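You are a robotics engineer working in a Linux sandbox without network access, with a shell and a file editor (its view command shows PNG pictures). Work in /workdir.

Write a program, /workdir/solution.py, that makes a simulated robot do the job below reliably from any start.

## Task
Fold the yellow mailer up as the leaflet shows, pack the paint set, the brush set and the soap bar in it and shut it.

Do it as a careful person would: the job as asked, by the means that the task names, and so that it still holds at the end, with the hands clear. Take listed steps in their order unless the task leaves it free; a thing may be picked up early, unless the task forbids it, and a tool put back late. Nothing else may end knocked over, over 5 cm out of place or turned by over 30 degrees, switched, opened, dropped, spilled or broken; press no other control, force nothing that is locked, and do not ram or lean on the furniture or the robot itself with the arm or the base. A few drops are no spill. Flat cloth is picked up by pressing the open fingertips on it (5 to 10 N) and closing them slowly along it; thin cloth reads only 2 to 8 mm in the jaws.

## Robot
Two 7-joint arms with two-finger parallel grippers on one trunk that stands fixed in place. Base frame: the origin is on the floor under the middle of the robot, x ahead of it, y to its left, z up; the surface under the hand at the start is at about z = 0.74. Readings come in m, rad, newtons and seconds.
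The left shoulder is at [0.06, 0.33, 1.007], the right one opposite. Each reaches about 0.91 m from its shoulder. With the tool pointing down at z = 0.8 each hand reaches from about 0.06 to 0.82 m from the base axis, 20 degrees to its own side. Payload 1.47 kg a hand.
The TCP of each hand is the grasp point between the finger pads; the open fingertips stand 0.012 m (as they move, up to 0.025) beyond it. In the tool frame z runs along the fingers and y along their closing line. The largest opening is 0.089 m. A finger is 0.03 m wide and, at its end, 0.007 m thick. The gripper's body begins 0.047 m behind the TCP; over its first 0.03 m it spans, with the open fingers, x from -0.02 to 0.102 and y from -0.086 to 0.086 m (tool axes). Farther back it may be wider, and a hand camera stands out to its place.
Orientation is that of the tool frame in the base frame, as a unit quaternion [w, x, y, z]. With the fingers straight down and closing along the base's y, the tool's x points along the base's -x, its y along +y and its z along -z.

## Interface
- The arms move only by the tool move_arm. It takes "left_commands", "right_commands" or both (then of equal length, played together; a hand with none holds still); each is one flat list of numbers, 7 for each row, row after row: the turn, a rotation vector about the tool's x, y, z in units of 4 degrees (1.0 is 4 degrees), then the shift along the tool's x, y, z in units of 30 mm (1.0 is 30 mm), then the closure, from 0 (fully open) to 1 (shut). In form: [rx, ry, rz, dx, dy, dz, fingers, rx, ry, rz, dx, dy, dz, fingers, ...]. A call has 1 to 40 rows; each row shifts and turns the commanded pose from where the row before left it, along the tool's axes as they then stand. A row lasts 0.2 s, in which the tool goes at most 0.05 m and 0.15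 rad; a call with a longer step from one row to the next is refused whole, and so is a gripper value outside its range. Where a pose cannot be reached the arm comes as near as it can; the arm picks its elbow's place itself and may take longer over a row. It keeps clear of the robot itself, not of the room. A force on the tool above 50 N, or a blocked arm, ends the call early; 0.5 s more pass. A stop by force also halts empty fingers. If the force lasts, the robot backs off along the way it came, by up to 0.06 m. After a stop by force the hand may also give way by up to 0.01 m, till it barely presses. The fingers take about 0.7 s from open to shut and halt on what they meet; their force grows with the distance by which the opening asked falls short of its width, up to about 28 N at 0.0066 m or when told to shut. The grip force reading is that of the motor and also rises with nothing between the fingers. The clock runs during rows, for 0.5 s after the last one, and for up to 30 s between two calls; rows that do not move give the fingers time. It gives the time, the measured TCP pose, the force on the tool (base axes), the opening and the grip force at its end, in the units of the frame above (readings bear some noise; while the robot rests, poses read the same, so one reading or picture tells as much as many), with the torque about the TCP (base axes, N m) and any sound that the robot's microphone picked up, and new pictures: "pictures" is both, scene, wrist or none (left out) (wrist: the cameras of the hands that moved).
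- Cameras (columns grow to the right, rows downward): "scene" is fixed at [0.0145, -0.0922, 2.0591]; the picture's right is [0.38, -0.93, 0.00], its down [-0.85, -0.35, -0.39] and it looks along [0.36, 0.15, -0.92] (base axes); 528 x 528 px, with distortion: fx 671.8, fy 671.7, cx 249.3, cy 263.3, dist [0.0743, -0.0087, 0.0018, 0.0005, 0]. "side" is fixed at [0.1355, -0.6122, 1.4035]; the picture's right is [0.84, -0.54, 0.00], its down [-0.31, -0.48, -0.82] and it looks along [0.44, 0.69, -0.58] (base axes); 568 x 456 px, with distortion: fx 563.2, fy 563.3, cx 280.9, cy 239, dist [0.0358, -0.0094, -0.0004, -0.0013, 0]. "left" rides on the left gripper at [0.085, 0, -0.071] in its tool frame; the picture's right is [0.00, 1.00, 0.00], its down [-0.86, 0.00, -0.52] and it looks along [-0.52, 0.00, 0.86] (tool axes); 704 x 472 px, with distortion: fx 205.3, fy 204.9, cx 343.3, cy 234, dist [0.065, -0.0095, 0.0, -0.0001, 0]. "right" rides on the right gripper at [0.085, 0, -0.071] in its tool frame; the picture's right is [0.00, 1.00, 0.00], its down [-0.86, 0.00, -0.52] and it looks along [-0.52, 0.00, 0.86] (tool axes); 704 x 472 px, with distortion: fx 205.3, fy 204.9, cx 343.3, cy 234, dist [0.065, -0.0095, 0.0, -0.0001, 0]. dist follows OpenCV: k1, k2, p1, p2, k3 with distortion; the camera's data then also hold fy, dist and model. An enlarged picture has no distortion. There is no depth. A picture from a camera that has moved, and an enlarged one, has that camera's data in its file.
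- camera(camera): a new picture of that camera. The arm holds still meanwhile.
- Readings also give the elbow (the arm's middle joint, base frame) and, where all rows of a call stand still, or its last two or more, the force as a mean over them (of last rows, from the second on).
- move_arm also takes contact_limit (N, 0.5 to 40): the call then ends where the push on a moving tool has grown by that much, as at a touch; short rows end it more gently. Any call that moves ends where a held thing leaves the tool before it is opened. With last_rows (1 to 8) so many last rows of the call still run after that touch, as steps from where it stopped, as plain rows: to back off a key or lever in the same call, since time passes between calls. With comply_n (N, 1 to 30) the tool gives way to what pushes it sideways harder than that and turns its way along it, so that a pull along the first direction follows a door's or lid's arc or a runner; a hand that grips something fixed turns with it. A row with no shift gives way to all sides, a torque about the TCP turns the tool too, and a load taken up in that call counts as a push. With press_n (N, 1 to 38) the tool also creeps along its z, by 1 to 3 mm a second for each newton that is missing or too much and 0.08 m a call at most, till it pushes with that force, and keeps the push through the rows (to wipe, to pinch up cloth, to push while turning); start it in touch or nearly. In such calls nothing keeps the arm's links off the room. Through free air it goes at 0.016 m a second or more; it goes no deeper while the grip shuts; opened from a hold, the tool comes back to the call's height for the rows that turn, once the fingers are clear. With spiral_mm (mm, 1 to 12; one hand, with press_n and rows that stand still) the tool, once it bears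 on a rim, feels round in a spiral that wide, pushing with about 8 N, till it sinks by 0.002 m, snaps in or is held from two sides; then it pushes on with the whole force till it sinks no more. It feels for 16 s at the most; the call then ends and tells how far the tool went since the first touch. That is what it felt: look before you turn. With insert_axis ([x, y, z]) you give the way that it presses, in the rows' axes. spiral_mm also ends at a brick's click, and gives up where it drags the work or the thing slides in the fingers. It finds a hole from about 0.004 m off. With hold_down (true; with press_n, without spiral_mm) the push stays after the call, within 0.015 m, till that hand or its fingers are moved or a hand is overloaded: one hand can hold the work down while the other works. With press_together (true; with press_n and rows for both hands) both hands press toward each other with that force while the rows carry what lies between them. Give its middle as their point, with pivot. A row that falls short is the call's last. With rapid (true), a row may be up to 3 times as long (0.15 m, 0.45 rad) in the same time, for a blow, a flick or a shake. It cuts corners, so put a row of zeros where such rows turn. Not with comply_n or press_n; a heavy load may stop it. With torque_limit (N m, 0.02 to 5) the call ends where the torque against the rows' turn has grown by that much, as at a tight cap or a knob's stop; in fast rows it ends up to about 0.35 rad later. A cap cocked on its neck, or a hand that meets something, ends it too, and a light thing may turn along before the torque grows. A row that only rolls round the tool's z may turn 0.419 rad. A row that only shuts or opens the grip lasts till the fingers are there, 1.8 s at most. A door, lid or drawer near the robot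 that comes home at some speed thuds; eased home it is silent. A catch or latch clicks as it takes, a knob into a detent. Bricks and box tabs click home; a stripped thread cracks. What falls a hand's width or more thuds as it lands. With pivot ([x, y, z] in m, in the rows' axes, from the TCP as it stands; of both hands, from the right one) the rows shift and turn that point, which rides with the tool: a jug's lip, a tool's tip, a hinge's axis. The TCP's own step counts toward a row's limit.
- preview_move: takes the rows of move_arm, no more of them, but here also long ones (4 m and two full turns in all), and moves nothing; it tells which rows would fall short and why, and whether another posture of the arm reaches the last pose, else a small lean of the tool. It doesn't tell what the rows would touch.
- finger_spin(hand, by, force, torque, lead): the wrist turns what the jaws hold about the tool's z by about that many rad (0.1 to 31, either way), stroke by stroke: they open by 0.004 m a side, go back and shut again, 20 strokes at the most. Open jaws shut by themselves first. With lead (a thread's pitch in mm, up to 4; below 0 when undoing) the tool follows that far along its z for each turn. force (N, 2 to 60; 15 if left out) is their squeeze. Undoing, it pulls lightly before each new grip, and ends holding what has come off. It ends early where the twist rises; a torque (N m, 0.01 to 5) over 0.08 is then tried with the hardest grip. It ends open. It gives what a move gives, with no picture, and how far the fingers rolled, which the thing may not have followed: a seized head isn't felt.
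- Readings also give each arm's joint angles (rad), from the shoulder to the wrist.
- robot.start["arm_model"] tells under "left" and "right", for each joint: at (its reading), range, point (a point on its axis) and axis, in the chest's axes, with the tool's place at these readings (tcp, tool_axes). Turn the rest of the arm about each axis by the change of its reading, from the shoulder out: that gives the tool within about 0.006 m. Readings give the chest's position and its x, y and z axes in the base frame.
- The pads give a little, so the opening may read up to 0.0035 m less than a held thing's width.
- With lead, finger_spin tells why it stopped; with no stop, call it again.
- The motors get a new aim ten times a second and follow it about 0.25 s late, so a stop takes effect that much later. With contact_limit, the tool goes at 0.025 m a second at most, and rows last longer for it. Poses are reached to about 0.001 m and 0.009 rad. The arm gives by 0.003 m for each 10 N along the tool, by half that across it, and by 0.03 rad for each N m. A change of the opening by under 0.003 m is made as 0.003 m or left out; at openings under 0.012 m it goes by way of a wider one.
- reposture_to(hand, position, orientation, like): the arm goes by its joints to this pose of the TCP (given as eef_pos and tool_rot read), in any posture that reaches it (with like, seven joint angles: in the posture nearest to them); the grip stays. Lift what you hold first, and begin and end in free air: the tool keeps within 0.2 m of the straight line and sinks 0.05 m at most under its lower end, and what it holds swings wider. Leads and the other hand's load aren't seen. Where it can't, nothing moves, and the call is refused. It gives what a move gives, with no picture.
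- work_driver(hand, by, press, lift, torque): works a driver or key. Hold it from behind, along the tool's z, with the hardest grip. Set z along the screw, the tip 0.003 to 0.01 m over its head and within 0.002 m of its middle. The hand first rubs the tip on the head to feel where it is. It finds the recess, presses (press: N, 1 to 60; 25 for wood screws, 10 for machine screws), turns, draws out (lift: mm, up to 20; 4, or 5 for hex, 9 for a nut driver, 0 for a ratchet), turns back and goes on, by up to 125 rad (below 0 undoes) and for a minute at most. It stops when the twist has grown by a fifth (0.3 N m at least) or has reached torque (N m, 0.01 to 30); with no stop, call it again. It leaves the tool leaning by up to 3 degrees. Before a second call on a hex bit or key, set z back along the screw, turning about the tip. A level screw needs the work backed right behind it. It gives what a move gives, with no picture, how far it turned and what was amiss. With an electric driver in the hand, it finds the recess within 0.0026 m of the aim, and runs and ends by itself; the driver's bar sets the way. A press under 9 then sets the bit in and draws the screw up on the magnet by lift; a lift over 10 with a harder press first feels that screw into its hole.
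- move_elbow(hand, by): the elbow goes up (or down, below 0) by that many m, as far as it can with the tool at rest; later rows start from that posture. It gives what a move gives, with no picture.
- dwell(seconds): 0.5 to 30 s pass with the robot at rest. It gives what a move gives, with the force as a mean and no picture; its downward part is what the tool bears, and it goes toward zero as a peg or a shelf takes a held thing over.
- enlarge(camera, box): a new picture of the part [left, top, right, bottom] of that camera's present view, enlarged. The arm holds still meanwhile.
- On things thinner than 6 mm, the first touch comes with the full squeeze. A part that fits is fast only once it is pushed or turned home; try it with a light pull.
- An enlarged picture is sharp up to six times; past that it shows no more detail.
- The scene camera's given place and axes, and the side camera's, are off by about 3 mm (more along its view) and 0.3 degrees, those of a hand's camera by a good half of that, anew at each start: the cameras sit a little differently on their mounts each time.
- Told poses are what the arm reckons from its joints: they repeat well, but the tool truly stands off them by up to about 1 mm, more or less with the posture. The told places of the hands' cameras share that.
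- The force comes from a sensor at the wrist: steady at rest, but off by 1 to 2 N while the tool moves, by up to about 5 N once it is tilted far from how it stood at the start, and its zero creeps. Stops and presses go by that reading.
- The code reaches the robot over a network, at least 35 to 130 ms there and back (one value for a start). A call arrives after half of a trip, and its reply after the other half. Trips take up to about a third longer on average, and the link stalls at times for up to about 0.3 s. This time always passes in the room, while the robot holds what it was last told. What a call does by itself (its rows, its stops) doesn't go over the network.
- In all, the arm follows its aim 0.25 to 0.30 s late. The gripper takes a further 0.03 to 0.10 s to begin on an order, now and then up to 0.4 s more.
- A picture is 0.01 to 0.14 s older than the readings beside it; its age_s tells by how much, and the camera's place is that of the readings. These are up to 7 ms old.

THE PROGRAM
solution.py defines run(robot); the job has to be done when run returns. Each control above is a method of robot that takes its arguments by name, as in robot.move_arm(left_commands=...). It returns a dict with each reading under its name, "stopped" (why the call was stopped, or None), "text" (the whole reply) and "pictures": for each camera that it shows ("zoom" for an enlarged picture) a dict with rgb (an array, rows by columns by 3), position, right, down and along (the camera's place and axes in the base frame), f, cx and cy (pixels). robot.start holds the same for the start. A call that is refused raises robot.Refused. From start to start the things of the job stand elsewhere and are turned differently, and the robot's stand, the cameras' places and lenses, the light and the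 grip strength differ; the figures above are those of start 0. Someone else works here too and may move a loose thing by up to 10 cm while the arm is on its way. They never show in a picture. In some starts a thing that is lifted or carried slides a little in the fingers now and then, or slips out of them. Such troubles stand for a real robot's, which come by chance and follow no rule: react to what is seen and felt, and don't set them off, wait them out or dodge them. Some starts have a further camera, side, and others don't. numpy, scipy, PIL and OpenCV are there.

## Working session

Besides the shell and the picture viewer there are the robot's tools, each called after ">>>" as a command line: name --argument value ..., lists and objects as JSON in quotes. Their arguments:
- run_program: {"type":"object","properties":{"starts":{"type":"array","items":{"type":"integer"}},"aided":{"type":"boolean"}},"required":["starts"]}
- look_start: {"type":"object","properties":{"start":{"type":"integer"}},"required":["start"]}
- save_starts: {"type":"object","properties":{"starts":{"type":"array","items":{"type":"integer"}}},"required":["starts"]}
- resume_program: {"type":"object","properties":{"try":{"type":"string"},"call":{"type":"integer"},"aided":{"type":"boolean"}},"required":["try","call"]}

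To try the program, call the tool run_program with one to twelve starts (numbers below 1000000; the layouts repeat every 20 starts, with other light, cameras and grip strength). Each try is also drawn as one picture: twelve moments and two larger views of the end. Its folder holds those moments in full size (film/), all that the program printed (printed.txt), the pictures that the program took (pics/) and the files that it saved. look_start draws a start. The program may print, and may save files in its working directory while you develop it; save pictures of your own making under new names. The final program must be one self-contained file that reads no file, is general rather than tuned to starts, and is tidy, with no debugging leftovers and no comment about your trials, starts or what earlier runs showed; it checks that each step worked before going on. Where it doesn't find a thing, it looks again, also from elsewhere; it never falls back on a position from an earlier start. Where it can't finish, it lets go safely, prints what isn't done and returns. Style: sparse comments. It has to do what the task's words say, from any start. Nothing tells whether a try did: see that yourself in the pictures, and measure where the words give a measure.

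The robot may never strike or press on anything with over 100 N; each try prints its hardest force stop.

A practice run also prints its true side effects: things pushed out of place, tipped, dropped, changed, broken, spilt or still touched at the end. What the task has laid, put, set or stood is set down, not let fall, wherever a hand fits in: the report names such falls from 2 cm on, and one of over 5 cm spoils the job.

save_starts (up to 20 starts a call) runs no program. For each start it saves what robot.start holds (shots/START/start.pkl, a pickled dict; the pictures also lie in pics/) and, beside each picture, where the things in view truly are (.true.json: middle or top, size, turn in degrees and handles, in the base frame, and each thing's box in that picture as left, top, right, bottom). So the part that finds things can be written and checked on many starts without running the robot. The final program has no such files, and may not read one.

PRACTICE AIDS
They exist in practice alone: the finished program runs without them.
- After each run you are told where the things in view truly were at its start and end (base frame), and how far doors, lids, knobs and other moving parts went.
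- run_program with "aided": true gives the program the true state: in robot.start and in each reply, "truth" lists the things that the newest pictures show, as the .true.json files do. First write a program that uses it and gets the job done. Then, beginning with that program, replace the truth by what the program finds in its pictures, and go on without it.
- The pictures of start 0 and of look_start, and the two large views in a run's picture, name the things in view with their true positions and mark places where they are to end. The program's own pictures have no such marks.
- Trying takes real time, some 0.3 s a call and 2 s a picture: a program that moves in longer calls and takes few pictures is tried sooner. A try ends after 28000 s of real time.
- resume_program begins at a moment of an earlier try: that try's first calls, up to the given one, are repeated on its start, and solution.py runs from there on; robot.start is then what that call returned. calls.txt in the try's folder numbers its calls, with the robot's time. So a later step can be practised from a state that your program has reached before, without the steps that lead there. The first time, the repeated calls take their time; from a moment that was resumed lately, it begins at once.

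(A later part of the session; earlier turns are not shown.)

```bash
cd /workdir; sed -n 292,372p src/job.py; cat src/main.py; cat src/dev.py; cat mk mkfinal
```

```text
            cost += np.linalg.norm(points - end, axis=1) * (1 + View.read(risk, cells).mean(0) / 3)
        self.note(f"via {cost.argmin()} {points[cost.argmin()]} from {start.p} to {goal.p}")
        if cost.argmin():
            self.travel(hand, Pose(points[cost.argmin()] + Z * start.p[2], start.R), 42)
        self.travel(hand, goal, 42)

    def stow(self, name, area):
        """Sets an item down beside the area where the mailer is folded."""
        length, width, _ = ITEMS[name]
        hand, grip = self.take(name)
        taken = np.any([area] + [self.footprint(other, 25) for other in self.items if other != name], 0)
        free = (self.bare | self.footprint(name, 15)) & ~taken
        room = cv2.erode(free.astype(np.uint8), np.ones((length // 5 + 8, width // 5 + 8)), borderValue=0) > 0
        room &= self.handy(hand)
        need(room.any(), f"there is no room for the {name}")
        spots = self.ground[room]
        spot = flat(*spots[np.linalg.norm(spots - self.bench.p - SIDE[hand] * Y * 410, axis=1).argmin(), :2], 0)
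        self.carry(hand, name, (spot @ grip).moved(Z * 30))
        self.set_down(hand, name, spot @ grip)
        self.items[name] = spot
        self.park(hand)

    def in_the_way(self, dragging):
        area = self.work_area(dragging)
        return [name for name in self.items if (area & self.footprint(name, 5)).any()]

    def too_far(self, name):
        return self.item_grip(name)[2].R[2, 2] > -0.999

    def clear(self, dragging=False):
        self.check_items()
        for name in self.items:
            if name in self.in_the_way(dragging) or self.too_far(name):
                self.stow(name, self.work_area(dragging))

    def pack(self, name):
        self.check_items()
        if name not in self.items:
            return
        if self.too_far(name):
            self.stow(name, self.work_area(False))
        try:
            hand, grip = self.take(name)
        except Trouble:
            if not self.inside(self.items[name]):
                raise
            print(f"The {name} is left as it has fallen into the mailer.")
            self.packed[name] = self.box.inverse() @ self.items.pop(name)
            return self.let_go()
        side, place = SIDE[hand], slot(name, hand)
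        u, v, _ = place.p
        start = self.box.inverse() @ self.aimed[hand]
        if self.inside(self.aimed[hand]):
            place = Pose(place.p, turn(Z, start.heading + wrap(place.heading - start.heading, 180)))
        R = (place @ grip).R
        if not self.inside(self.aimed[hand]):
            self.move(hand, Pose([start.p[0], side * max(start.p[1] * side, 290), 42], start.R))
            self.carry(hand, name, self.box @ Pose([-20, 280 * side, 45], aim(-Z, side * Y)))
            self.hover(hand, Pose([-20, 215 * side, 45], R), 45)
            grip = self.grip_seen(hand, name, grip)
            over = (place @ grip).moved(Z * (75 - place.p[2]))
            self.move(hand, [over.moved(vec(-20 - u, 190 * side - v, 0)), over.moved(vec(-6, 12 * side, 0)), (place @ grip).moved(Z * 25)], speed=170)
        self.set_down(hand, name, self.box @ place @ grip)
        del self.items[name]
        self.packed[name] = place
        if name == "soap bar":
            # Pushed aside, it leaves room for the fingers that bring the paint set.
            self.move(hand, [Pose([u, 22, 36], R, 0), Pose([u, 22, 10], R), Pose([u, -22, 10], R), Pose([u, -14, 10], R)], speed=40)
            self.packed[name] = place.moved(-Y * 30)
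        self.move(hand, Pose([-30, 0, 150], R))
        self.park(hand)
        self.look()
        self.check_items()
        need(name not in self.items, f"the {name} lies outside the mailer")

    def grip_seen(self, hand, name, grip):
        """The grip, corrected by how far the item has slid along the jaws."""
        held = self.pose(hand) @ grip.inverse()
        seen = self.sight.item([view for view in self.views if view.name == hand], name, held.p[:2], (120, 120), held.p[2])
        slid = (held.inverse() @ seen.p)[0] if seen else 0
        self.note(f"slid {seen and held.inverse() @ seen.p} true {TR.get(name) and held.inverse() @ (vec(*TR[name]['centre']) * 1e3 - Z * 740)}")


def plan():
    """The steps: what each one does, its method and arguments, and the folds that a mishap in it may leave."""
    yield "find the mailer and the things to pack", "survey", (), []
    yield "raise the front wall", "raise_front", (), [{"front": a} for a in (0, 45, 80)]
    yield "raise the back wall", "raise_back", (), [{"back": a} for a in (0, 40, 78)]
    for hand in ("left", "right"):
        ears = [{hand + " back ear": back, hand + " front ear": front} for back, front in ((0, 0), (45, 0), (83, 0), (83, 45), (83, 83))]
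        yield f"fold the {hand} ears in", "fold_ears", (hand,), ears
    for hand in ("right", "left"):
        walls = [side_wall(hand, *angles) for angles in ((0, 0, 0), (27, 0, 0), (50, 20, 20))]
        yield f"roll the {hand} wall over and lock it", "roll_side", (hand,), walls + [side_sprung(hand), side_locked(hand)]
    for name in ITEMS:
        yield f"pack the {name}", "pack", (name,), []
    wings = [{"lid": lid, "left wing": wing, "right wing": wing} for lid, wing in ((0, 0), (0, 45), (30, 50), (32, 86))]
    yield "fold the lid's wings in", "fold_wings", (), wings
    yield "tuck the lid in", "shut_lid", (), [{"lid": lid, "tuck": tuck} for lid, tuck in ((32, 0), (32, 55), (60, 60), (76, 48), (90, 89))]


def run(robot):
    folder = Folder(robot)
    todo = list(plan())
    while todo and folder.attempt(*todo[0][1:]):
        todo.pop(0)
    print("Not done: " + "; ".join(step[0] for step in todo) if todo else "The mailer is packed and shut.")


import pickle, time, builtins
_LOG = open('log.txt', 'w', buffering=1)
def print(*a, **k):
    builtins.print(*a, **k, file=_LOG)
    if str(a[0]).startswith(('TROUBLE', '== done', 'Not done')): builtins.print(*a, **k)
np.set_printoptions(precision=1, suppress=True, linewidth=200)
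JOINTS = [False]; HI = np.array([3.054, 2.06, 3.054, 3.16, 3.054, 3.1, 3.054]); LO = -np.array([3.054, 2.02, 3.054, 0.05, 3.054, 1.66, 3.054])
VERB = [False]; NC = [0]; TR = {}; NOW = {}; BASE = [0]
def _log(s, hands, stopped):
    for h in hands:
        m = s.pose(h); a = s.aimed[h]; e = m.tcp() - a.tcp(); ea = np.degrees(Rotation.from_matrix(a.R.T @ m.R).magnitude())
        for l in s.last['text'].split('\n'):
            if l.startswith(h + ' hand') and 'stopped' not in l: print(f' #{NC[0]}', l[:190], np.array(s.last[h + '_joint angles']))
        q = np.array(s.last[h + '_joint angles']); near = (np.minimum(q - LO, HI - q) < 0.2).any()
        if near or JOINTS[0]: print(f' #{NC[0]} {h[0]} q', np.array2string(q, precision=2))
        if VERB[0] or stopped and 'as much as' not in stopped or np.linalg.norm(e) > 12 and s.force(h)[2] < 25 or ea > 4:
            print(f" #{NC[0]} t{s.last['clock']:.0f} {h[0]} {m.p} e{e} a{ea:.1f} F{s.force(h)} g{s.gap(h):.1f} {(stopped or '')[:110]}")
Arms.log = _log
_call = Arms.call
def _c(s, name, **kw):
    r = _call(s, name, **kw); NC[0] += 1; _take(r)
    if name == 'reposture_to' and (JOINTS[0] or kw['like'] == REST): print(f' #{NC[0]} reposture', kw['hand'], np.array(r[kw['hand'] + '_joint angles']))
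    for l in r.get('text', '').split('\n'):
        if re.search('sound|click|thud|crack|heard', l): print(f' #{NC[0]} SOUND', l[:150])
    return r
def _take(r):
    for t in r.get('truth') or []:
        n = t['name'].replace('yellow mailer ', ''); TR[n] = t
        if 'now' in t: NOW[n] = t['now']
Arms.call = _c
def _name(n): return n.replace(' wall', '').replace('lid wing', 'wing').replace(' flap', '')
def _sh(n): return ''.join(w[0] for w in n.split()) if ' ' in n else n
def _truth():
    if 'yellow mailer' not in TR: return None
    m = TR['yellow mailer']; return flat(m['centre'][0] * 1e3, m['centre'][1] * 1e3, m['yaw'] + 90)
def _angles(folds=None):
    return ' '.join(f"{_sh(_name(n))}:{a:.0f}" + (f"/{folds.get(_name(n), 0):.0f}" if folds and abs(folds.get(_name(n), 0) - a) > 3 else '') for n, a in sorted(NOW.items()) if (abs(a) > 2 and abs(a - 90) > 2.5) or folds and abs(folds.get(_name(n), 0) - a) > 3)
_look = Worker.look
def _l(s, *a, **k):
    NOW.clear(); TR.pop('yellow mailer', None); before = (s.box, dict(s.folds), dict(s.loose), s.sight.drift.copy(), s.sight.trust.copy())
    try: return _look(s, *a, **k)
    finally:
        t = _truth(); b = s.box or flat(0, 0, 0)
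        pickle.dump(dict(pictures={v.name: v.picture for v in s.views}, box=before[0] and (before[0].p, before[0].heading), folds=before[1], loose=before[2], drift=before[3], trust=before[4], cloth=s.sight.cloth,
                         truth=t and (t.p, t.heading), now={_name(n): a for n, a in NOW.items()}), open(f'look_{NC[0]:03d}.pkl', 'wb'))
        print(f'  look #{NC[0]} {s.sight.share:.2f} {vec(*b.p[:2], b.heading)}', *([] if t is None else ['err', vec(*(b.p - t.p)[:2], wrap(b.heading - t.heading)), 'tilt %d' % TR['yellow mailer']['tilt'] if TR['yellow mailer']['tilt'] else '', _angles(s.folds)]))
Worker.look = _l
PEEK = [False]
def _tab(hand):
    N = {_name(n): a for n, a in NOW.items()}
    if not all(f'{hand} {p}' in N for p in ('outer', 'top', 'inner')): return ''
    a = np.cumsum([N[f'{hand} {p}'] for p in ('outer', 'top', 'inner')]); L = vec(63, 7, 63.8)
    return f'TAB v{93 + L @ cos(a):.1f} z{1.3 + L @ sin(a):.1f}'
def _note(s, tag, *hands):
    more = []
    if PEEK[0] is True or PEEK[0] and tag in PEEK[0]:
        NOW.clear(); s.call('camera', camera='scene')
        for h in hands: s.call('camera', camera=h)
        t = _truth(); more = [t and vec(*t.p[:2], t.heading), ' '.join(f"{_sh(_name(n))}:{a:.1f}" for n, a in sorted(NOW.items()) if abs(a) > 2), _tab(hands[0]) if hands else '']; keep(s)
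    print('  ', tag, f'#{NC[0]}', *[f"{h[0]} {(s.box.inverse() @ s.pose(h)).p} g{s.gap(h):.1f} F{s.force(h)}" for h in hands], *more)
Arms.note = _note
def _pack(v):
    if isinstance(v, Pose): return ('Pose', v.p, v.R, v.gap)
    return {k: _pack(x) for k, x in v.items()} if isinstance(v, dict) else v
def _unpack(v):
    if isinstance(v, tuple) and len(v) == 4 and isinstance(v[0], str): return Pose(*v[1:])
    return {k: _unpack(x) for k, x in v.items()} if isinstance(v, dict) else v
def keep(A):
    d = {k: _pack(v) for k, v in vars(A).items() if k not in ('robot', 'last', 'sight', 'views')}
    pickle.dump((d, A.sight.drift, A.sight.trust, A.sight.cloth), open(f'state_{NC[0]:03d}.pkl', 'wb'))
def restore(A, run, call, fix=lambda A: vars(A).setdefault("packed", {})):
    import glob
    d, A.sight.drift, A.sight.trust, A.sight.cloth = pickle.load(open(glob.glob(f'/workdir/runs/{run}*/state_{call:03d}.pkl')[0], 'rb'))
    vars(A).update({k: _unpack(v) for k, v in d.items()}); NC[0] = call; fix(A)
def stages(A, first=0, last=99):
    for i, s in list(enumerate(plan()))[first:last + 1]:
        keep(A); print(f'== {i} {s[1:3]} #{NC[0]} t{A.last["clock"]:.0f}', time.strftime('%M:%S'))
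        if not A.attempt(*s[1:]): return print('Not done', s[0], NC[0])
    keep(A); print('== done', NC[0], 'mishaps', MISHAPS)
MISHAPS = []
_let = Worker.let_go
def _lg(s):
    import sys
    e = sys.exc_info()[1]; MISHAPS.append(f'#{NC[0]} {str(e)[:50]}'); print('  MISHAP', f'#{NC[0]}', *[f'{h[0]} {s.pose(h).p} g{s.gap(h):.1f} F{s.force(h)} {np.array(s.last[h + "_joint angles"])}' for h in SIDE])
    NOW.clear(); s.shoot(); print('   truly', _angles(), *[f"{n} {vec(*TR[n]['centre']) * 1e3 - Z * 740}" for n in ITEMS if n in TR]); keep(s)
    _let(s)
Worker.let_go = _lg
def preview(A, hand, poses):
    t = [A.aimed[hand]] + poses
    r = A.robot.preview_move(**{hand + '_commands': [x for a, b in zip(t, t[1:]) for x in A.row(a, b)]})
    return r['text'] if isinstance(r, dict) else str(r)
def run(robot):
    A = Folder(robot)
    try: trial(A)
    except (Trouble, robot.Refused) as e:
        print('TROUBLE', f'#{NC[0]}', e, *[np.array(A.last[h + '_joint angles']) for h in SIDE]); NOW.clear(); A.shoot(); print(_angles())
#!/bin/bash
cd /workdir; cat src/core.py src/fold.py src/sight.py src/job.py src/main.py src/dev.py - > solution.py; python3 -m py_compile solution.py
#!/usr/bin/env python3
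import re, py_compile, sys
parts = [open(f'/workdir/src/{n}.py').read() for n in ('core', 'fold', 'sight', 'job', 'main')]
s = ''.join(parts)
s = s.replace('    def log(self, hands, stopped):\n        pass\n\n', '')
s = ''.join(l for l in s.splitlines(True) if not re.match(r'\s*(self\.note\(|self\.log\(|self\.share = )', l))
out = sys.argv[1] if len(sys.argv) > 1 else '/workdir/solution.py'
open(out, 'w').write(s)
compile(s, out, 'exec')
assert not re.search(r'\bnote\b|\bTR\b|truth|open\(', s)
names = re.findall(r'^\s*def (\w+)|^(\w+) = |^class (\w+)', s, re.M)
for n in (''.join(t) for t in names):
    if not n.startswith('__') and len(re.findall(r'\b' + n + r'\b', s)) < 2: print('unused', n)
print(len(s.splitlines()), 'lines')
```

```bash
cd /workdir; cat src/core.py src/fold.py
```

```text
import re
from contextlib import suppress

import cv2
import numpy as np
from scipy.spatial import cKDTree
from scipy.spatial.transform import Rotation

# Lengths are in mm and angles in degrees; the origin lies on the table top, under the base frame's z axis.
TABLE = np.array([0.0, 0.0, 0.74])
OPEN = 88.7
CARD = 2.6
HIGH = 265
REACH = 700
X, Y, Z = np.eye(3)
DOWN = np.diag([-1.0, 1.0, -1.0])
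SIDE = {"left": 1, "right": -1}
SHOULDER = {hand: np.array([60.0, 330 * k, 267]) for hand, k in SIDE.items()}
REST = [0.1, -0.3, -0.5, 2.3, 0.4, 1.4, 1.1]
OTHER = {"left": "right", "right": "left"}


class Trouble(Exception):
    pass


class OutOfReach(Trouble):
    pass


def vec(*a):
    return np.array(a, float)


def unit(v):
    return v / np.linalg.norm(v)


def sin(a):
    return np.sin(np.radians(a))


def cos(a):
    return np.cos(np.radians(a))


def bearing(v):
    return np.degrees(np.arctan2(v[1], v[0]))


def wrap(a, period=360):
    return (a + period / 2) % period - period / 2


def turn(axis, angle):
    return Rotation.from_rotvec(unit(axis) * np.radians(angle)).as_matrix()


def steps(a, b, size):
    return np.linspace(a, b, max(1, int(np.ceil(abs(b - a) / size))) + 1)[1:]


def aim(along, camera):
    """Tool axes with the fingers pointing along one direction and the camera toward another."""
    z = unit(along)
    x = unit(camera - z * (camera @ z))
    return np.column_stack([x, np.cross(z, x), z])


def swing(along):
    axis = np.cross(-Z, along)
    size = np.linalg.norm(axis)
    return turn(axis, np.degrees(np.arctan2(size, -along[2]))) if size > 1e-9 else np.eye(3)


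def finger_reach(gap):
    return np.sqrt(55 ** 2 - (max(gap, 0) / 2 - 8.9) ** 2) - 30


class Pose:
    """A frame; for a hand, the point between its fingertips and the opening."""

    def __init__(self, p, R=np.eye(3), gap=None):
        self.p, self.R, self.gap = np.array(p, float), R, gap

    def __matmul__(self, other):
        if isinstance(other, Pose):
            return Pose(self.p + self.R @ other.p, self.R @ other.R, other.gap)
        return np.asarray(other, float) @ self.R.T + self.p

    def inverse(self):
        return Pose(-self.R.T @ self.p, self.R.T)

    def moved(self, by):
        return Pose(self.p + by, self.R, self.gap)

    def back(self, by):
        return self.moved(-by * self.R[:, 2])

    def opened(self, gap):
        return Pose(self.p, self.R, gap)

    def tcp(self):
        return self.p - self.R[:, 2] * finger_reach(self.gap)

    @property
    def heading(self):
        return bearing(self.R[:, 0])


def about(point, axis, angle):
    R = turn(axis, angle)
    return Pose(point - R @ point, R)


def flat(x, y, heading):
    return Pose([x, y, 0], turn(Z, heading))


def between(a, b, part):
    return flat(*(a.p + (b.p - a.p) * part)[:2], a.heading + wrap(b.heading - a.heading) * part)


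def apart(a, b):
    """How far two places differ, a degree counting as 2 mm."""
    return np.linalg.norm((a.p - b.p)[:2]) + 2 * abs(wrap(a.heading - b.heading))


def resting(hand):
    out = SIDE[hand] * Y
    return Pose(vec(400, 0, HIGH) + out * 370, aim(-Z - out * 0.7, out), OPEN)


def wrist_from_shoulder(hand, pose):
    return pose.back(271).p - SHOULDER[hand]


def within_reach(hand, pose):
    """The pose, drawn in toward the shoulder at the same height if the arm would be stretched."""
    arm = wrist_from_shoulder(hand, pose)
    level = arm * (1, 1, 0)
    return pose.moved(-unit(level) * max(0, np.linalg.norm(level) - np.sqrt(max(0, REACH ** 2 - arm[2] ** 2))))


def need(condition, otherwise):
    if not condition:
        raise Trouble(otherwise)


class Arms:
    def __init__(self, robot):
        self.robot = robot
        self.last = dict(robot.start)
        self.aimed = {h: self.pose(h) for h in SIDE}
        self.holding = set()
        self.clicks = 0

    def pose(self, hand):
        w, x, y, z = self.last[hand + "_tool_rot"]
        R = Rotation.from_quat([x, y, z, w]).as_matrix()
        gap = min(self.gap(hand), OPEN)
        return Pose((self.last[hand + "_eef_pos"] - TABLE) * 1e3 + R[:, 2] * finger_reach(gap), R, gap)

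    def gap(self, hand):
        return self.last[hand + "_finger_gap"] * 1e3

    def force(self, hand):
        return np.array(self.last[hand + "_ft_force"])

    def call(self, name, **arguments):
        try:
            reply = getattr(self.robot, name)(**arguments)
        except self.robot.Refused as refusal:
            raise Trouble(str(refusal))
        self.last.update(reply)
        self.clicks += sum(line.count("click") for line in reply["text"].splitlines() if line.startswith("heard"))
        return reply

    def go(self, speed=200, spin=40, rest=0, options=None, **paths):
        """Runs the hands through lists of poses together; returns why it was stopped, if it was."""
        paths = {h: p if isinstance(p, list) else [p] for h, p in paths.items()}
        trail = {h: [self.aimed[h]] for h in paths}
        for i in range(max(map(len, paths.values()))):
            legs, count = {}, 1
            for h, path in paths.items():
                a, b = trail[h][-1], path[min(i, len(path) - 1)]
                b = b.opened(a.gap) if b.gap is None else b
                legs[h] = a, b, Rotation.from_matrix(a.R.T @ b.R).as_rotvec()
                angle = np.linalg.norm(legs[h][2])
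                way = np.linalg.norm(b.tcp() - a.tcp())
                count = max(count, int(np.ceil(max(way / speed, np.degrees(angle) / spin) * 5 - 1e-6)))
            for h, (a, b, rv) in legs.items():
                for t in np.arange(1, count + 1) / count:
                    R = a.R @ Rotation.from_rotvec(rv * t).as_matrix()
                    trail[h].append(Pose(a.p + (b.p - a.p) * t, R, a.gap + (b.gap - a.gap) * t))
        for poses in trail.values():
            poses += poses[-1:] * rest
        done, total = 0, len(poses) - 1
        while done < total:
            part = {h: [self.aimed[h]] + t[done + 1:done + 41] for h, t in trail.items()}
            rows = {h + "_commands": [x for a, b in zip(t, t[1:]) for x in self.row(a, b)] for h, t in part.items()}
            reply = self.call("move_arm", **rows, **(options or {}))
            stopped = reply["stopped"]
            for h, t in part.items():
                self.aimed[h] = t[-1]
            self.log(paths, stopped)
            for h, t in part.items():
                if not stopped and h + " hand out of reach" in reply["text"] and self.strayed(h):
                    self.aimed[h] = self.pose(h).opened(t[-1].gap)
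                    raise OutOfReach(f"the {h} hand fell short")
            if not stopped:
                done += 40
                continue
            for h in part:
                self.aimed[h] = self.pose(h)
            lost = re.search(r"row (\d+) \((\w+) hand\): the held thing left", stopped)
            if not lost and options and "contact_limit" in options and "passed its limit" not in stopped:
                return stopped
            if not lost or lost[2] in self.holding:
                raise Trouble(stopped)
            # Resting fingers that come off the card also count as a lost hold.
            done += int(lost[1]) - 1
            for h, t in trail.items():
                t[done] = self.aimed[h]
        return None

    def strayed(self, hand, by=4):
        aimed, pose = self.aimed[hand], self.pose(hand)
        angle = np.degrees(Rotation.from_matrix(aimed.R.T @ pose.R).magnitude())
        return max(np.linalg.norm(aimed.tcp() - pose.tcp()), 2 * angle) > by + np.linalg.norm(self.force(hand)) / 2

    def log(self, hands, stopped):
        pass

    @staticmethod
    def row(a, b):
        rv = np.degrees(Rotation.from_matrix(a.R.T @ b.R).as_rotvec()) / 4
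        shift = a.R.T @ (b.tcp() - a.tcp()) / 30
        return [float(x) for x in (*rv, *shift, np.clip(1 - b.gap / OPEN, 0, 1))]

    @staticmethod
    def roll_of(hand, pose, wrist=0.0):
        """The roll about the fingers, counted so that the last joint is near the given angle."""
        roll = bearing(-(swing(pose.R[:, 2]).T @ pose.R)[:, 0])
        middle = bearing(wrist_from_shoulder(hand, pose)) + (178 + np.degrees(wrist)) * SIDE[hand]
        return middle + wrap(roll - middle)

    def route(self, hand, goal, height):
        """Poses up to a safe height, over to above the goal and down to it."""
        a = self.aimed[hand]
        goal = goal.opened(a.gap) if goal.gap is None else goal
        p, q = (vec(*t.p[:2], max(t.p[2], height)) for t in (a, goal))
        r0, r1 = self.roll_of(hand, a, self.last[hand + "_joint angles"][6]), self.roll_of(hand, goal)
        path = [Pose(p, a.R, a.gap)]
        for t in steps(0, 1, 1 / (1 + abs(r1 - r0) // 45)):
            R = swing(unit(a.R[:, 2] * (1 - t) + goal.R[:, 2] * t)) @ turn(Z, r0 + (r1 - r0) * t) @ DOWN
            path.append(Pose(p + (q - p) * t, R, a.gap + (goal.gap - a.gap) * t))
        return [within_reach(hand, pose) for pose in path] + [goal]

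    def travel(self, hand, goal, height=HIGH):
        if self.strayed(hand, 3):
            self.aimed[hand] = self.pose(hand).opened(self.aimed[hand].gap)
        try:
            self.go(speed=240, spin=42, **{hand: self.route(hand, goal, height)})
        except OutOfReach:
            self.unwind(hand)
            self.go(speed=240, spin=42, **{hand: self.route(hand, goal, HIGH)})

    def unwind(self, hand):
        """Brings the arm to its resting posture by its joints."""
        pose = self.aimed[hand]
        if abs(pose.p[1]) < 300:
            with suppress(OutOfReach):
                self.go(**{hand: pose.moved(Z * max(0, HIGH + 60 - pose.p[2]))})
        self.reposture(hand, resting(hand), REST)

    def reposture(self, hand, goal, like):
        goal = goal.opened(self.aimed[hand].gap)
        x, y, z, w = Rotation.from_matrix(goal.R).as_quat().tolist()
        self.call("reposture_to", hand=hand, position=(goal.tcp() / 1e3 + TABLE).tolist(), orientation=[w, x, y, z], like=like)
        self.aimed[hand] = goal

    def dwell(self, seconds):
        self.call("dwell", seconds=seconds)


FRONT = vec(-61.5, 0, CARD / 2)
BACK = vec(61.5, 0, CARD / 2)


def front_grip(angle, v, height=33, lean=0, gap=0, side=-1):
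    """A hand astride the front wall, in the mailer's frame."""
    up = -X * cos(angle) + Z * sin(angle)
    return Pose(FRONT + up * height + Y * v, aim(-up * cos(lean) - side * Y * sin(lean), side * Y), gap)


def drag_spots(quarter):
    """Two points far apart on the blank, for the left and the right hand, after so many quarter turns."""
    spots = [(270, 0, 0), (-90, 0, 0)] if quarter % 2 else [(10, 190, 0), (10, -190, 0)]
    return dict(zip(SIDE, np.array(spots if quarter % 4 < 2 else spots[::-1], float)))


def drag_touch(point):
    """Shut fingertips on a point of the blank, in the table's frame."""
    R = aim(X * np.clip((point[0] - 480) / 600, -0.25, 0.4) - Z, X)
    return Pose([*point[:2], CARD + leading(R, Z)], R, 0)


def blank_hold():
    return Pose([25, 40, CARD], aim(-Z - X * 0.2, X), 70)


def scoop(angle, push):
    """The right hand's lower finger under the rim of the front wall, which overhangs the table."""
    R, gap = front_grip(65, 0).R, 88 - angle * 0.9
    rim = FRONT + 63 * (Z * sin(angle) - X * cos(angle)) - Y * 42
    return Pose(rim + R[:, 2] * 24 + (X * sin(65) + Z * cos(65)) * (gap / 2 + push), R, gap)


def hung(angle):
    """The front crease is lifted and the tuck flap stays on the table."""
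    return about(FRONT, Y, angle).moved(Z * 362.5 * sin(angle))


def back_grip(angle, gap=0):
    """The left hand astride the back wall's corner, over the ear, in the mailer's frame."""
    up = X * cos(angle) + Z * sin(angle)
    return Pose(BACK + up * 57 + Y * 77, aim(-Y * cos(11) - up * sin(11), up), gap)


def pitched(angle):
    return about(vec(-61.5, 0, 0), -Y, angle)


def leading(R, toward):
    """How far the corner of the shut fingertips stands out in a direction."""
    return np.abs(toward @ R[:, :2]) @ [16, 7]


def ear_push(side, end, angle, wall=80):
    """Shut fingertips against an ear's outer face; end is -1 at the front wall and 1 at the back wall."""
    up = end * X * cos(wall) + Z * sin(wall)
    inward = -end * X * sin(wall) + Z * cos(wall)
    along = side * Y * cos(angle) + inward * sin(angle)
    outer = side * Y * sin(angle) - inward * cos(angle)
    R = aim(-Z - side * Y * 0.8 + X * max(end, 0) * min(angle + 20, 120) / 300, side * Y)
    touch = vec(end * 61.5, side * 90.3, CARD / 2) + up * 17 + along * 45
    return Pose(touch + outer * (leading(R, outer) + CARD / 2), R, 0)


def side_wall(hand, *angles):
    return {f"{hand} {part}": angle for part, angle in zip(("outer", "top", "inner"), angles)}


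def side_locked(hand):
    return {**side_wall(hand, 90, 90, 90), "front": 89, "back": 89, hand + " front ear": 90, hand + " back ear": 90}


def side_sprung(hand):
    return side_wall(hand, 50, 45, 66)


def floor_hold(side):
    return Pose([-7, 37 * side, CARD], aim(-Z - side * Y * 0.17, side * Y), 30)


def side_jaws(side, inner, lean, gap):
    """Jaws across a side wall; inner is the inner finger's tip, as (outward, up) from the floor's crease."""
    out = side * Y
    across = out * cos(lean) - Z * sin(lean)
    tip = vec(-6, 93 * side, CARD / 2) + out * inner[0] + Z * inner[1]
    return Pose(tip + across * gap / 2, aim(-out * sin(lean) - Z * cos(lean), -X), gap)


def side_raise(side, angle):
    lean = np.interp(angle, [20, 90], [50, 45])
    return side_jaws(side, (113 * cos(angle) + 7 * sin(angle), 113 * sin(angle) - 7 * cos(angle)), lean, 0)


def side_roll(side, angle):
    lean = np.interp(angle, [60, 90, 120, 150, 175], [45, 30, 15, 5, 0])
    off = CARD / 2 + 7 * max(0, cos(angle + lean))
    inner = (-7 * sin(angle / 2) - 46 * sin(angle) + off * cos(angle), 63 + 7 * cos(angle / 2) + 46 * cos(angle) + off * sin(angle))
    outer = np.interp(angle, [60, 90, 150, 175], [10, 6, 5, 1.5])
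    return side_jaws(side, inner, lean, max(0, outer - inner[0]) / cos(lean))


def ear_press(side, part):
    return Pose([5 - 5 * part, 95 * side, 68 - 16 * part], aim(-Z, side * Y), 58 - 30 * part)


def side_pinch(side, gap, lean, height=8):
    """The outer finger lies against the outer wall and the inner one bears on the inner wall's foot."""
    return side_jaws(side, (min(2 - gap - 40 * sin(lean), -3.3 - gap / 2), height + gap * sin(lean)), lean, gap)


def slot(name, hand):
    """Where an item is set down in the mailer."""
    u, v, z, heading = {"soap bar": (-8, -20, 0, 180), "paint set": (0, 18, 0, 180), "brush set": (-14, 0, 18, 90 * SIDE[hand])}[name]
    return flat(u, v, heading).moved(Z * (CARD + z))


LID = vec(61.5, 0, 63 + CARD / 2)


def lid_frame(angle):
    """x runs from the lid's hinge to its front, z out of its outer face; the angle is 0 upright and 90 shut."""
    along = Z * cos(angle) - X * sin(angle)
    return Pose(LID, np.column_stack([along, -Y, np.cross(along, -Y)]))


def wing_grip(side, fold, lid, gap=0):
    frame = lid_frame(lid)
    along, outer = frame.R[:, 0], frame.R[:, 2]
    out = side * Y * cos(fold) - outer * sin(fold)
    return Pose(LID + side * Y * 82.7 + along * 85 + out * 28, aim(-along * cos(11) - out * sin(11), -out), gap)


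def tuck_frame(lid, fold):
    return Pose(lid_frame(lid) @ vec(119.5, 0, 0), lid_frame(lid + fold).R)


def tuck_grip(lid, fold, gap=0):
    return tuck_frame(lid, fold) @ Pose([32, -60, 0], aim(Y, -X), gap)


def tuck_lift(lid, fold, gap=0):
    """A grip near the tuck flap's end; open, the inner finger stays close to the flap and clear of the front wall."""
    return tuck_frame(lid, fold) @ Pose([42, -60, gap / 5], aim(Y + X * 0.2, -X), gap)


def tuck_jaws(lid, fold):
    """One fingertip on the lid and the other on the tuck flap."""
    back = lid_frame(lid) @ vec(86, -48, CARD / 2)
    front = tuck_frame(lid, fold) @ vec(38, -48, CARD / 2)
    return Pose((back + front) / 2, aim(np.cross(back - front, -Y), -Y), np.linalg.norm(back - front))


def tuck_reach(lid):
    """The same jaws on their way down, the front fingertip over the tuck flap."""
    tip = lambda a: tuck_frame(a, 55) @ vec(38, 0, 0)
    return tuck_jaws(55, 55).moved(tip(lid) - tip(55))


def lid_push(lid, gap=66):
    across = turn(Y, np.interp(lid, [68, 85], [-24, -8])) @ X
    return Pose(lid_frame(lid) @ vec(86, -48, CARD / 2) - across * gap / 2, aim(np.cross(across, -Y), -Y), gap)


def rim_hold(side):
    return Pose([0, 104 * side, 62], aim(-Z - side * Y * 0.33, side * Y), OPEN)
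```

```bash
cd /workdir; for s in 60 61 64 65 67 69 77 86; do echo "== $s"; cat runs/079_start$s/printed.txt; wc -l runs/079_start$s/calls.txt; done; ls runs/079_start67; ls runs/079_start67/pics | tail -80 | tr '\n' ' '; head -5 runs/079_start67/calls.txt; cat dev/show.py
```

```text
== 60
shut lid: the lid doesn't stay shut
shut lid: the lid doesn't stay shut
shut lid: the lid doesn't stay shut
The mailer is packed and shut.
505 runs/079_start60/calls.txt
== 61
shut lid: the lid doesn't stay shut
The mailer is packed and shut.
467 runs/079_start61/calls.txt
== 64
shut lid: the lid doesn't stay shut
The mailer is packed and shut.
430 runs/079_start64/calls.txt
== 65
raise front: stopped in row 2 (left hand): the held thing left the tool; the commanded pose is now the measured one
pack: stopped in row 37 (left hand): the held thing left the tool; the commanded pose is now the measured one
pack: stopped in row 22 (left hand): the held thing left the tool; the commanded pose is now the measured one
pack: stopped in row 6 (left hand): the held thing left the tool; the commanded pose is now the measured one
pack: the soap bar couldn't be picked up
pack: the soap bar couldn't be picked up
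pack: the soap bar couldn't be picked up
pack: the mailer isn't seen as it should be
Not done: pack the soap bar; pack the paint set; pack the brush set; fold the lid's wings in; tuck the lid in
512 runs/079_start65/calls.txt
== 67
shut lid: the lid doesn't stay shut
shut lid: the lid doesn't stay shut
shut lid: the lid doesn't stay shut
shut lid: the lid doesn't stay shut
shut lid: the lid doesn't stay shut
shut lid: the lid doesn't stay shut
shut lid: the lid doesn't stay shut
Not done: tuck the lid in
590 runs/079_start67/calls.txt
== 69
roll side: the right wall has sprung open
roll side: the right wall has sprung open
roll side: stopped in row 4 (right hand): the force on the tool passed its limit at 72 N (the readings are from after the stop); the commanded pose is now the measured one
roll side: the right inner wall is stuck
roll side: the mailer isn't seen as it should be
roll side: the mailer isn't seen as it should be
roll side: the mailer isn't seen as it should be
Not done: roll the right wall over and lock it; roll the left wall over and lock it; pack the soap bar; pack the paint set; pack the brush set; fold the lid's wings in; tuck the lid in
424 runs/079_start69/calls.txt
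== 77
roll side: the left inner wall is stuck
roll side: the left hand fell short
roll side: the left inner wall is stuck
roll side: the left wall has sprung open
roll side: the left wall has sprung open
roll side: the left wall has sprung open
roll side: the left wall has sprung open
Not done: roll the left wall over and lock it; pack the soap bar; pack the paint set; pack the brush set; fold the lid's wings in; tuck the lid in
600 runs/079_start77/calls.txt
== 86
shut lid: stopped in row 12 (right hand): the force on the tool passed its limit at 50 N (the readings are from after the stop); the commanded pose is now the measured one
shut lid: the lid doesn't stay shut
shut lid: the tuck flap isn't in the left hand
shut lid: the tuck flap isn't in the left hand
shut lid: the tuck flap isn't in the left hand
shut lid: the lid doesn't stay shut
shut lid: the tuck flap isn't in the left hand
Not done: tuck the lid in
599 runs/079_start86/calls.txt
calls.txt
film
film.png
pics
printed.txt
solution.py
497_right.json 497_right.png 508_scene.json 508_scene.png 509_left.json 509_left.png 510_right.json 510_right.png 513_scene.json 513_scene.png 514_left.json 514_left.png 515_right.json 515_right.png 517_scene.json 517_scene.png 518_left.json 518_left.png 519_right.json 519_right.png 533_scene.json 533_scene.png 534_left.json 534_left.png 535_right.json 535_right.png 546_scene.json 546_scene.png 547_left.json 547_left.png 548_right.json 548_right.png 551_scene.json 551_scene.png 552_left.json 552_left.png 553_right.json 553_right.png 555_scene.json 555_scene.png 556_left.json 556_left.png 557_right.json 557_right.png 571_scene.json 571_scene.png 572_left.json 572_left.png 573_right.json 573_right.png 584_scene.json 584_scene.png 585_left.json 585_left.png 586_right.json 586_right.png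 589_scene.json 589_scene.png 590_left.json 590_left.png 591_right.json 591_right.png 593_scene.json 593_scene.png 594_left.json 594_left.png 595_right.json 595_right.png 609_scene.json 609_scene.png 610_left.json 610_left.png 611_right.json 611_right.png 622_scene.json 622_scene.png 623_left.json 623_left.png 624_right.json 624_right.png 1 4.9 s move_arm
2 6.8 s reposture_to
3 14.8 s move_arm
4 14.9 s camera
5 15.0 s camera
import sys,glob
from PIL import Image
# show.py RUNNO [pattern] [cols] [size] : montage of a run's pictures -> /tmp/a.png
a=sys.argv[1].split(':'); d=sorted(glob.glob(f'/workdir/runs/{int(a[0]):03d}_'+('start'+a[1] if a[1:] else '*')))
fs=[]
for x in d:
  for p in (sys.argv[2] if len(sys.argv)>2 else '*zoom').split(','): fs+=sorted(glob.glob(f'{x}/pics/{p}.png'))
c=int(sys.argv[3]) if len(sys.argv)>3 else 3; S=int(sys.argv[4]) if len(sys.argv)>4 else 440
if len(sys.argv)>5: fs=eval('fs['+sys.argv[5]+']')
ims=[Image.open(f).convert('RGB') for f in fs]
ims=[i.resize((S,int(S*i.height/i.width)),Image.LANCZOS) for i in ims]; H=max(i.height for i in ims)
W=Image.new('RGB',(S*min(c,len(ims)),H*((len(ims)+c-1)//c)))
for k,i in enumerate(ims): W.paste(i,(k%c*S,k//c*H))
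W.save('/tmp/a.png'); print([f.split('/')[-1][:-4] for f in fs])
```

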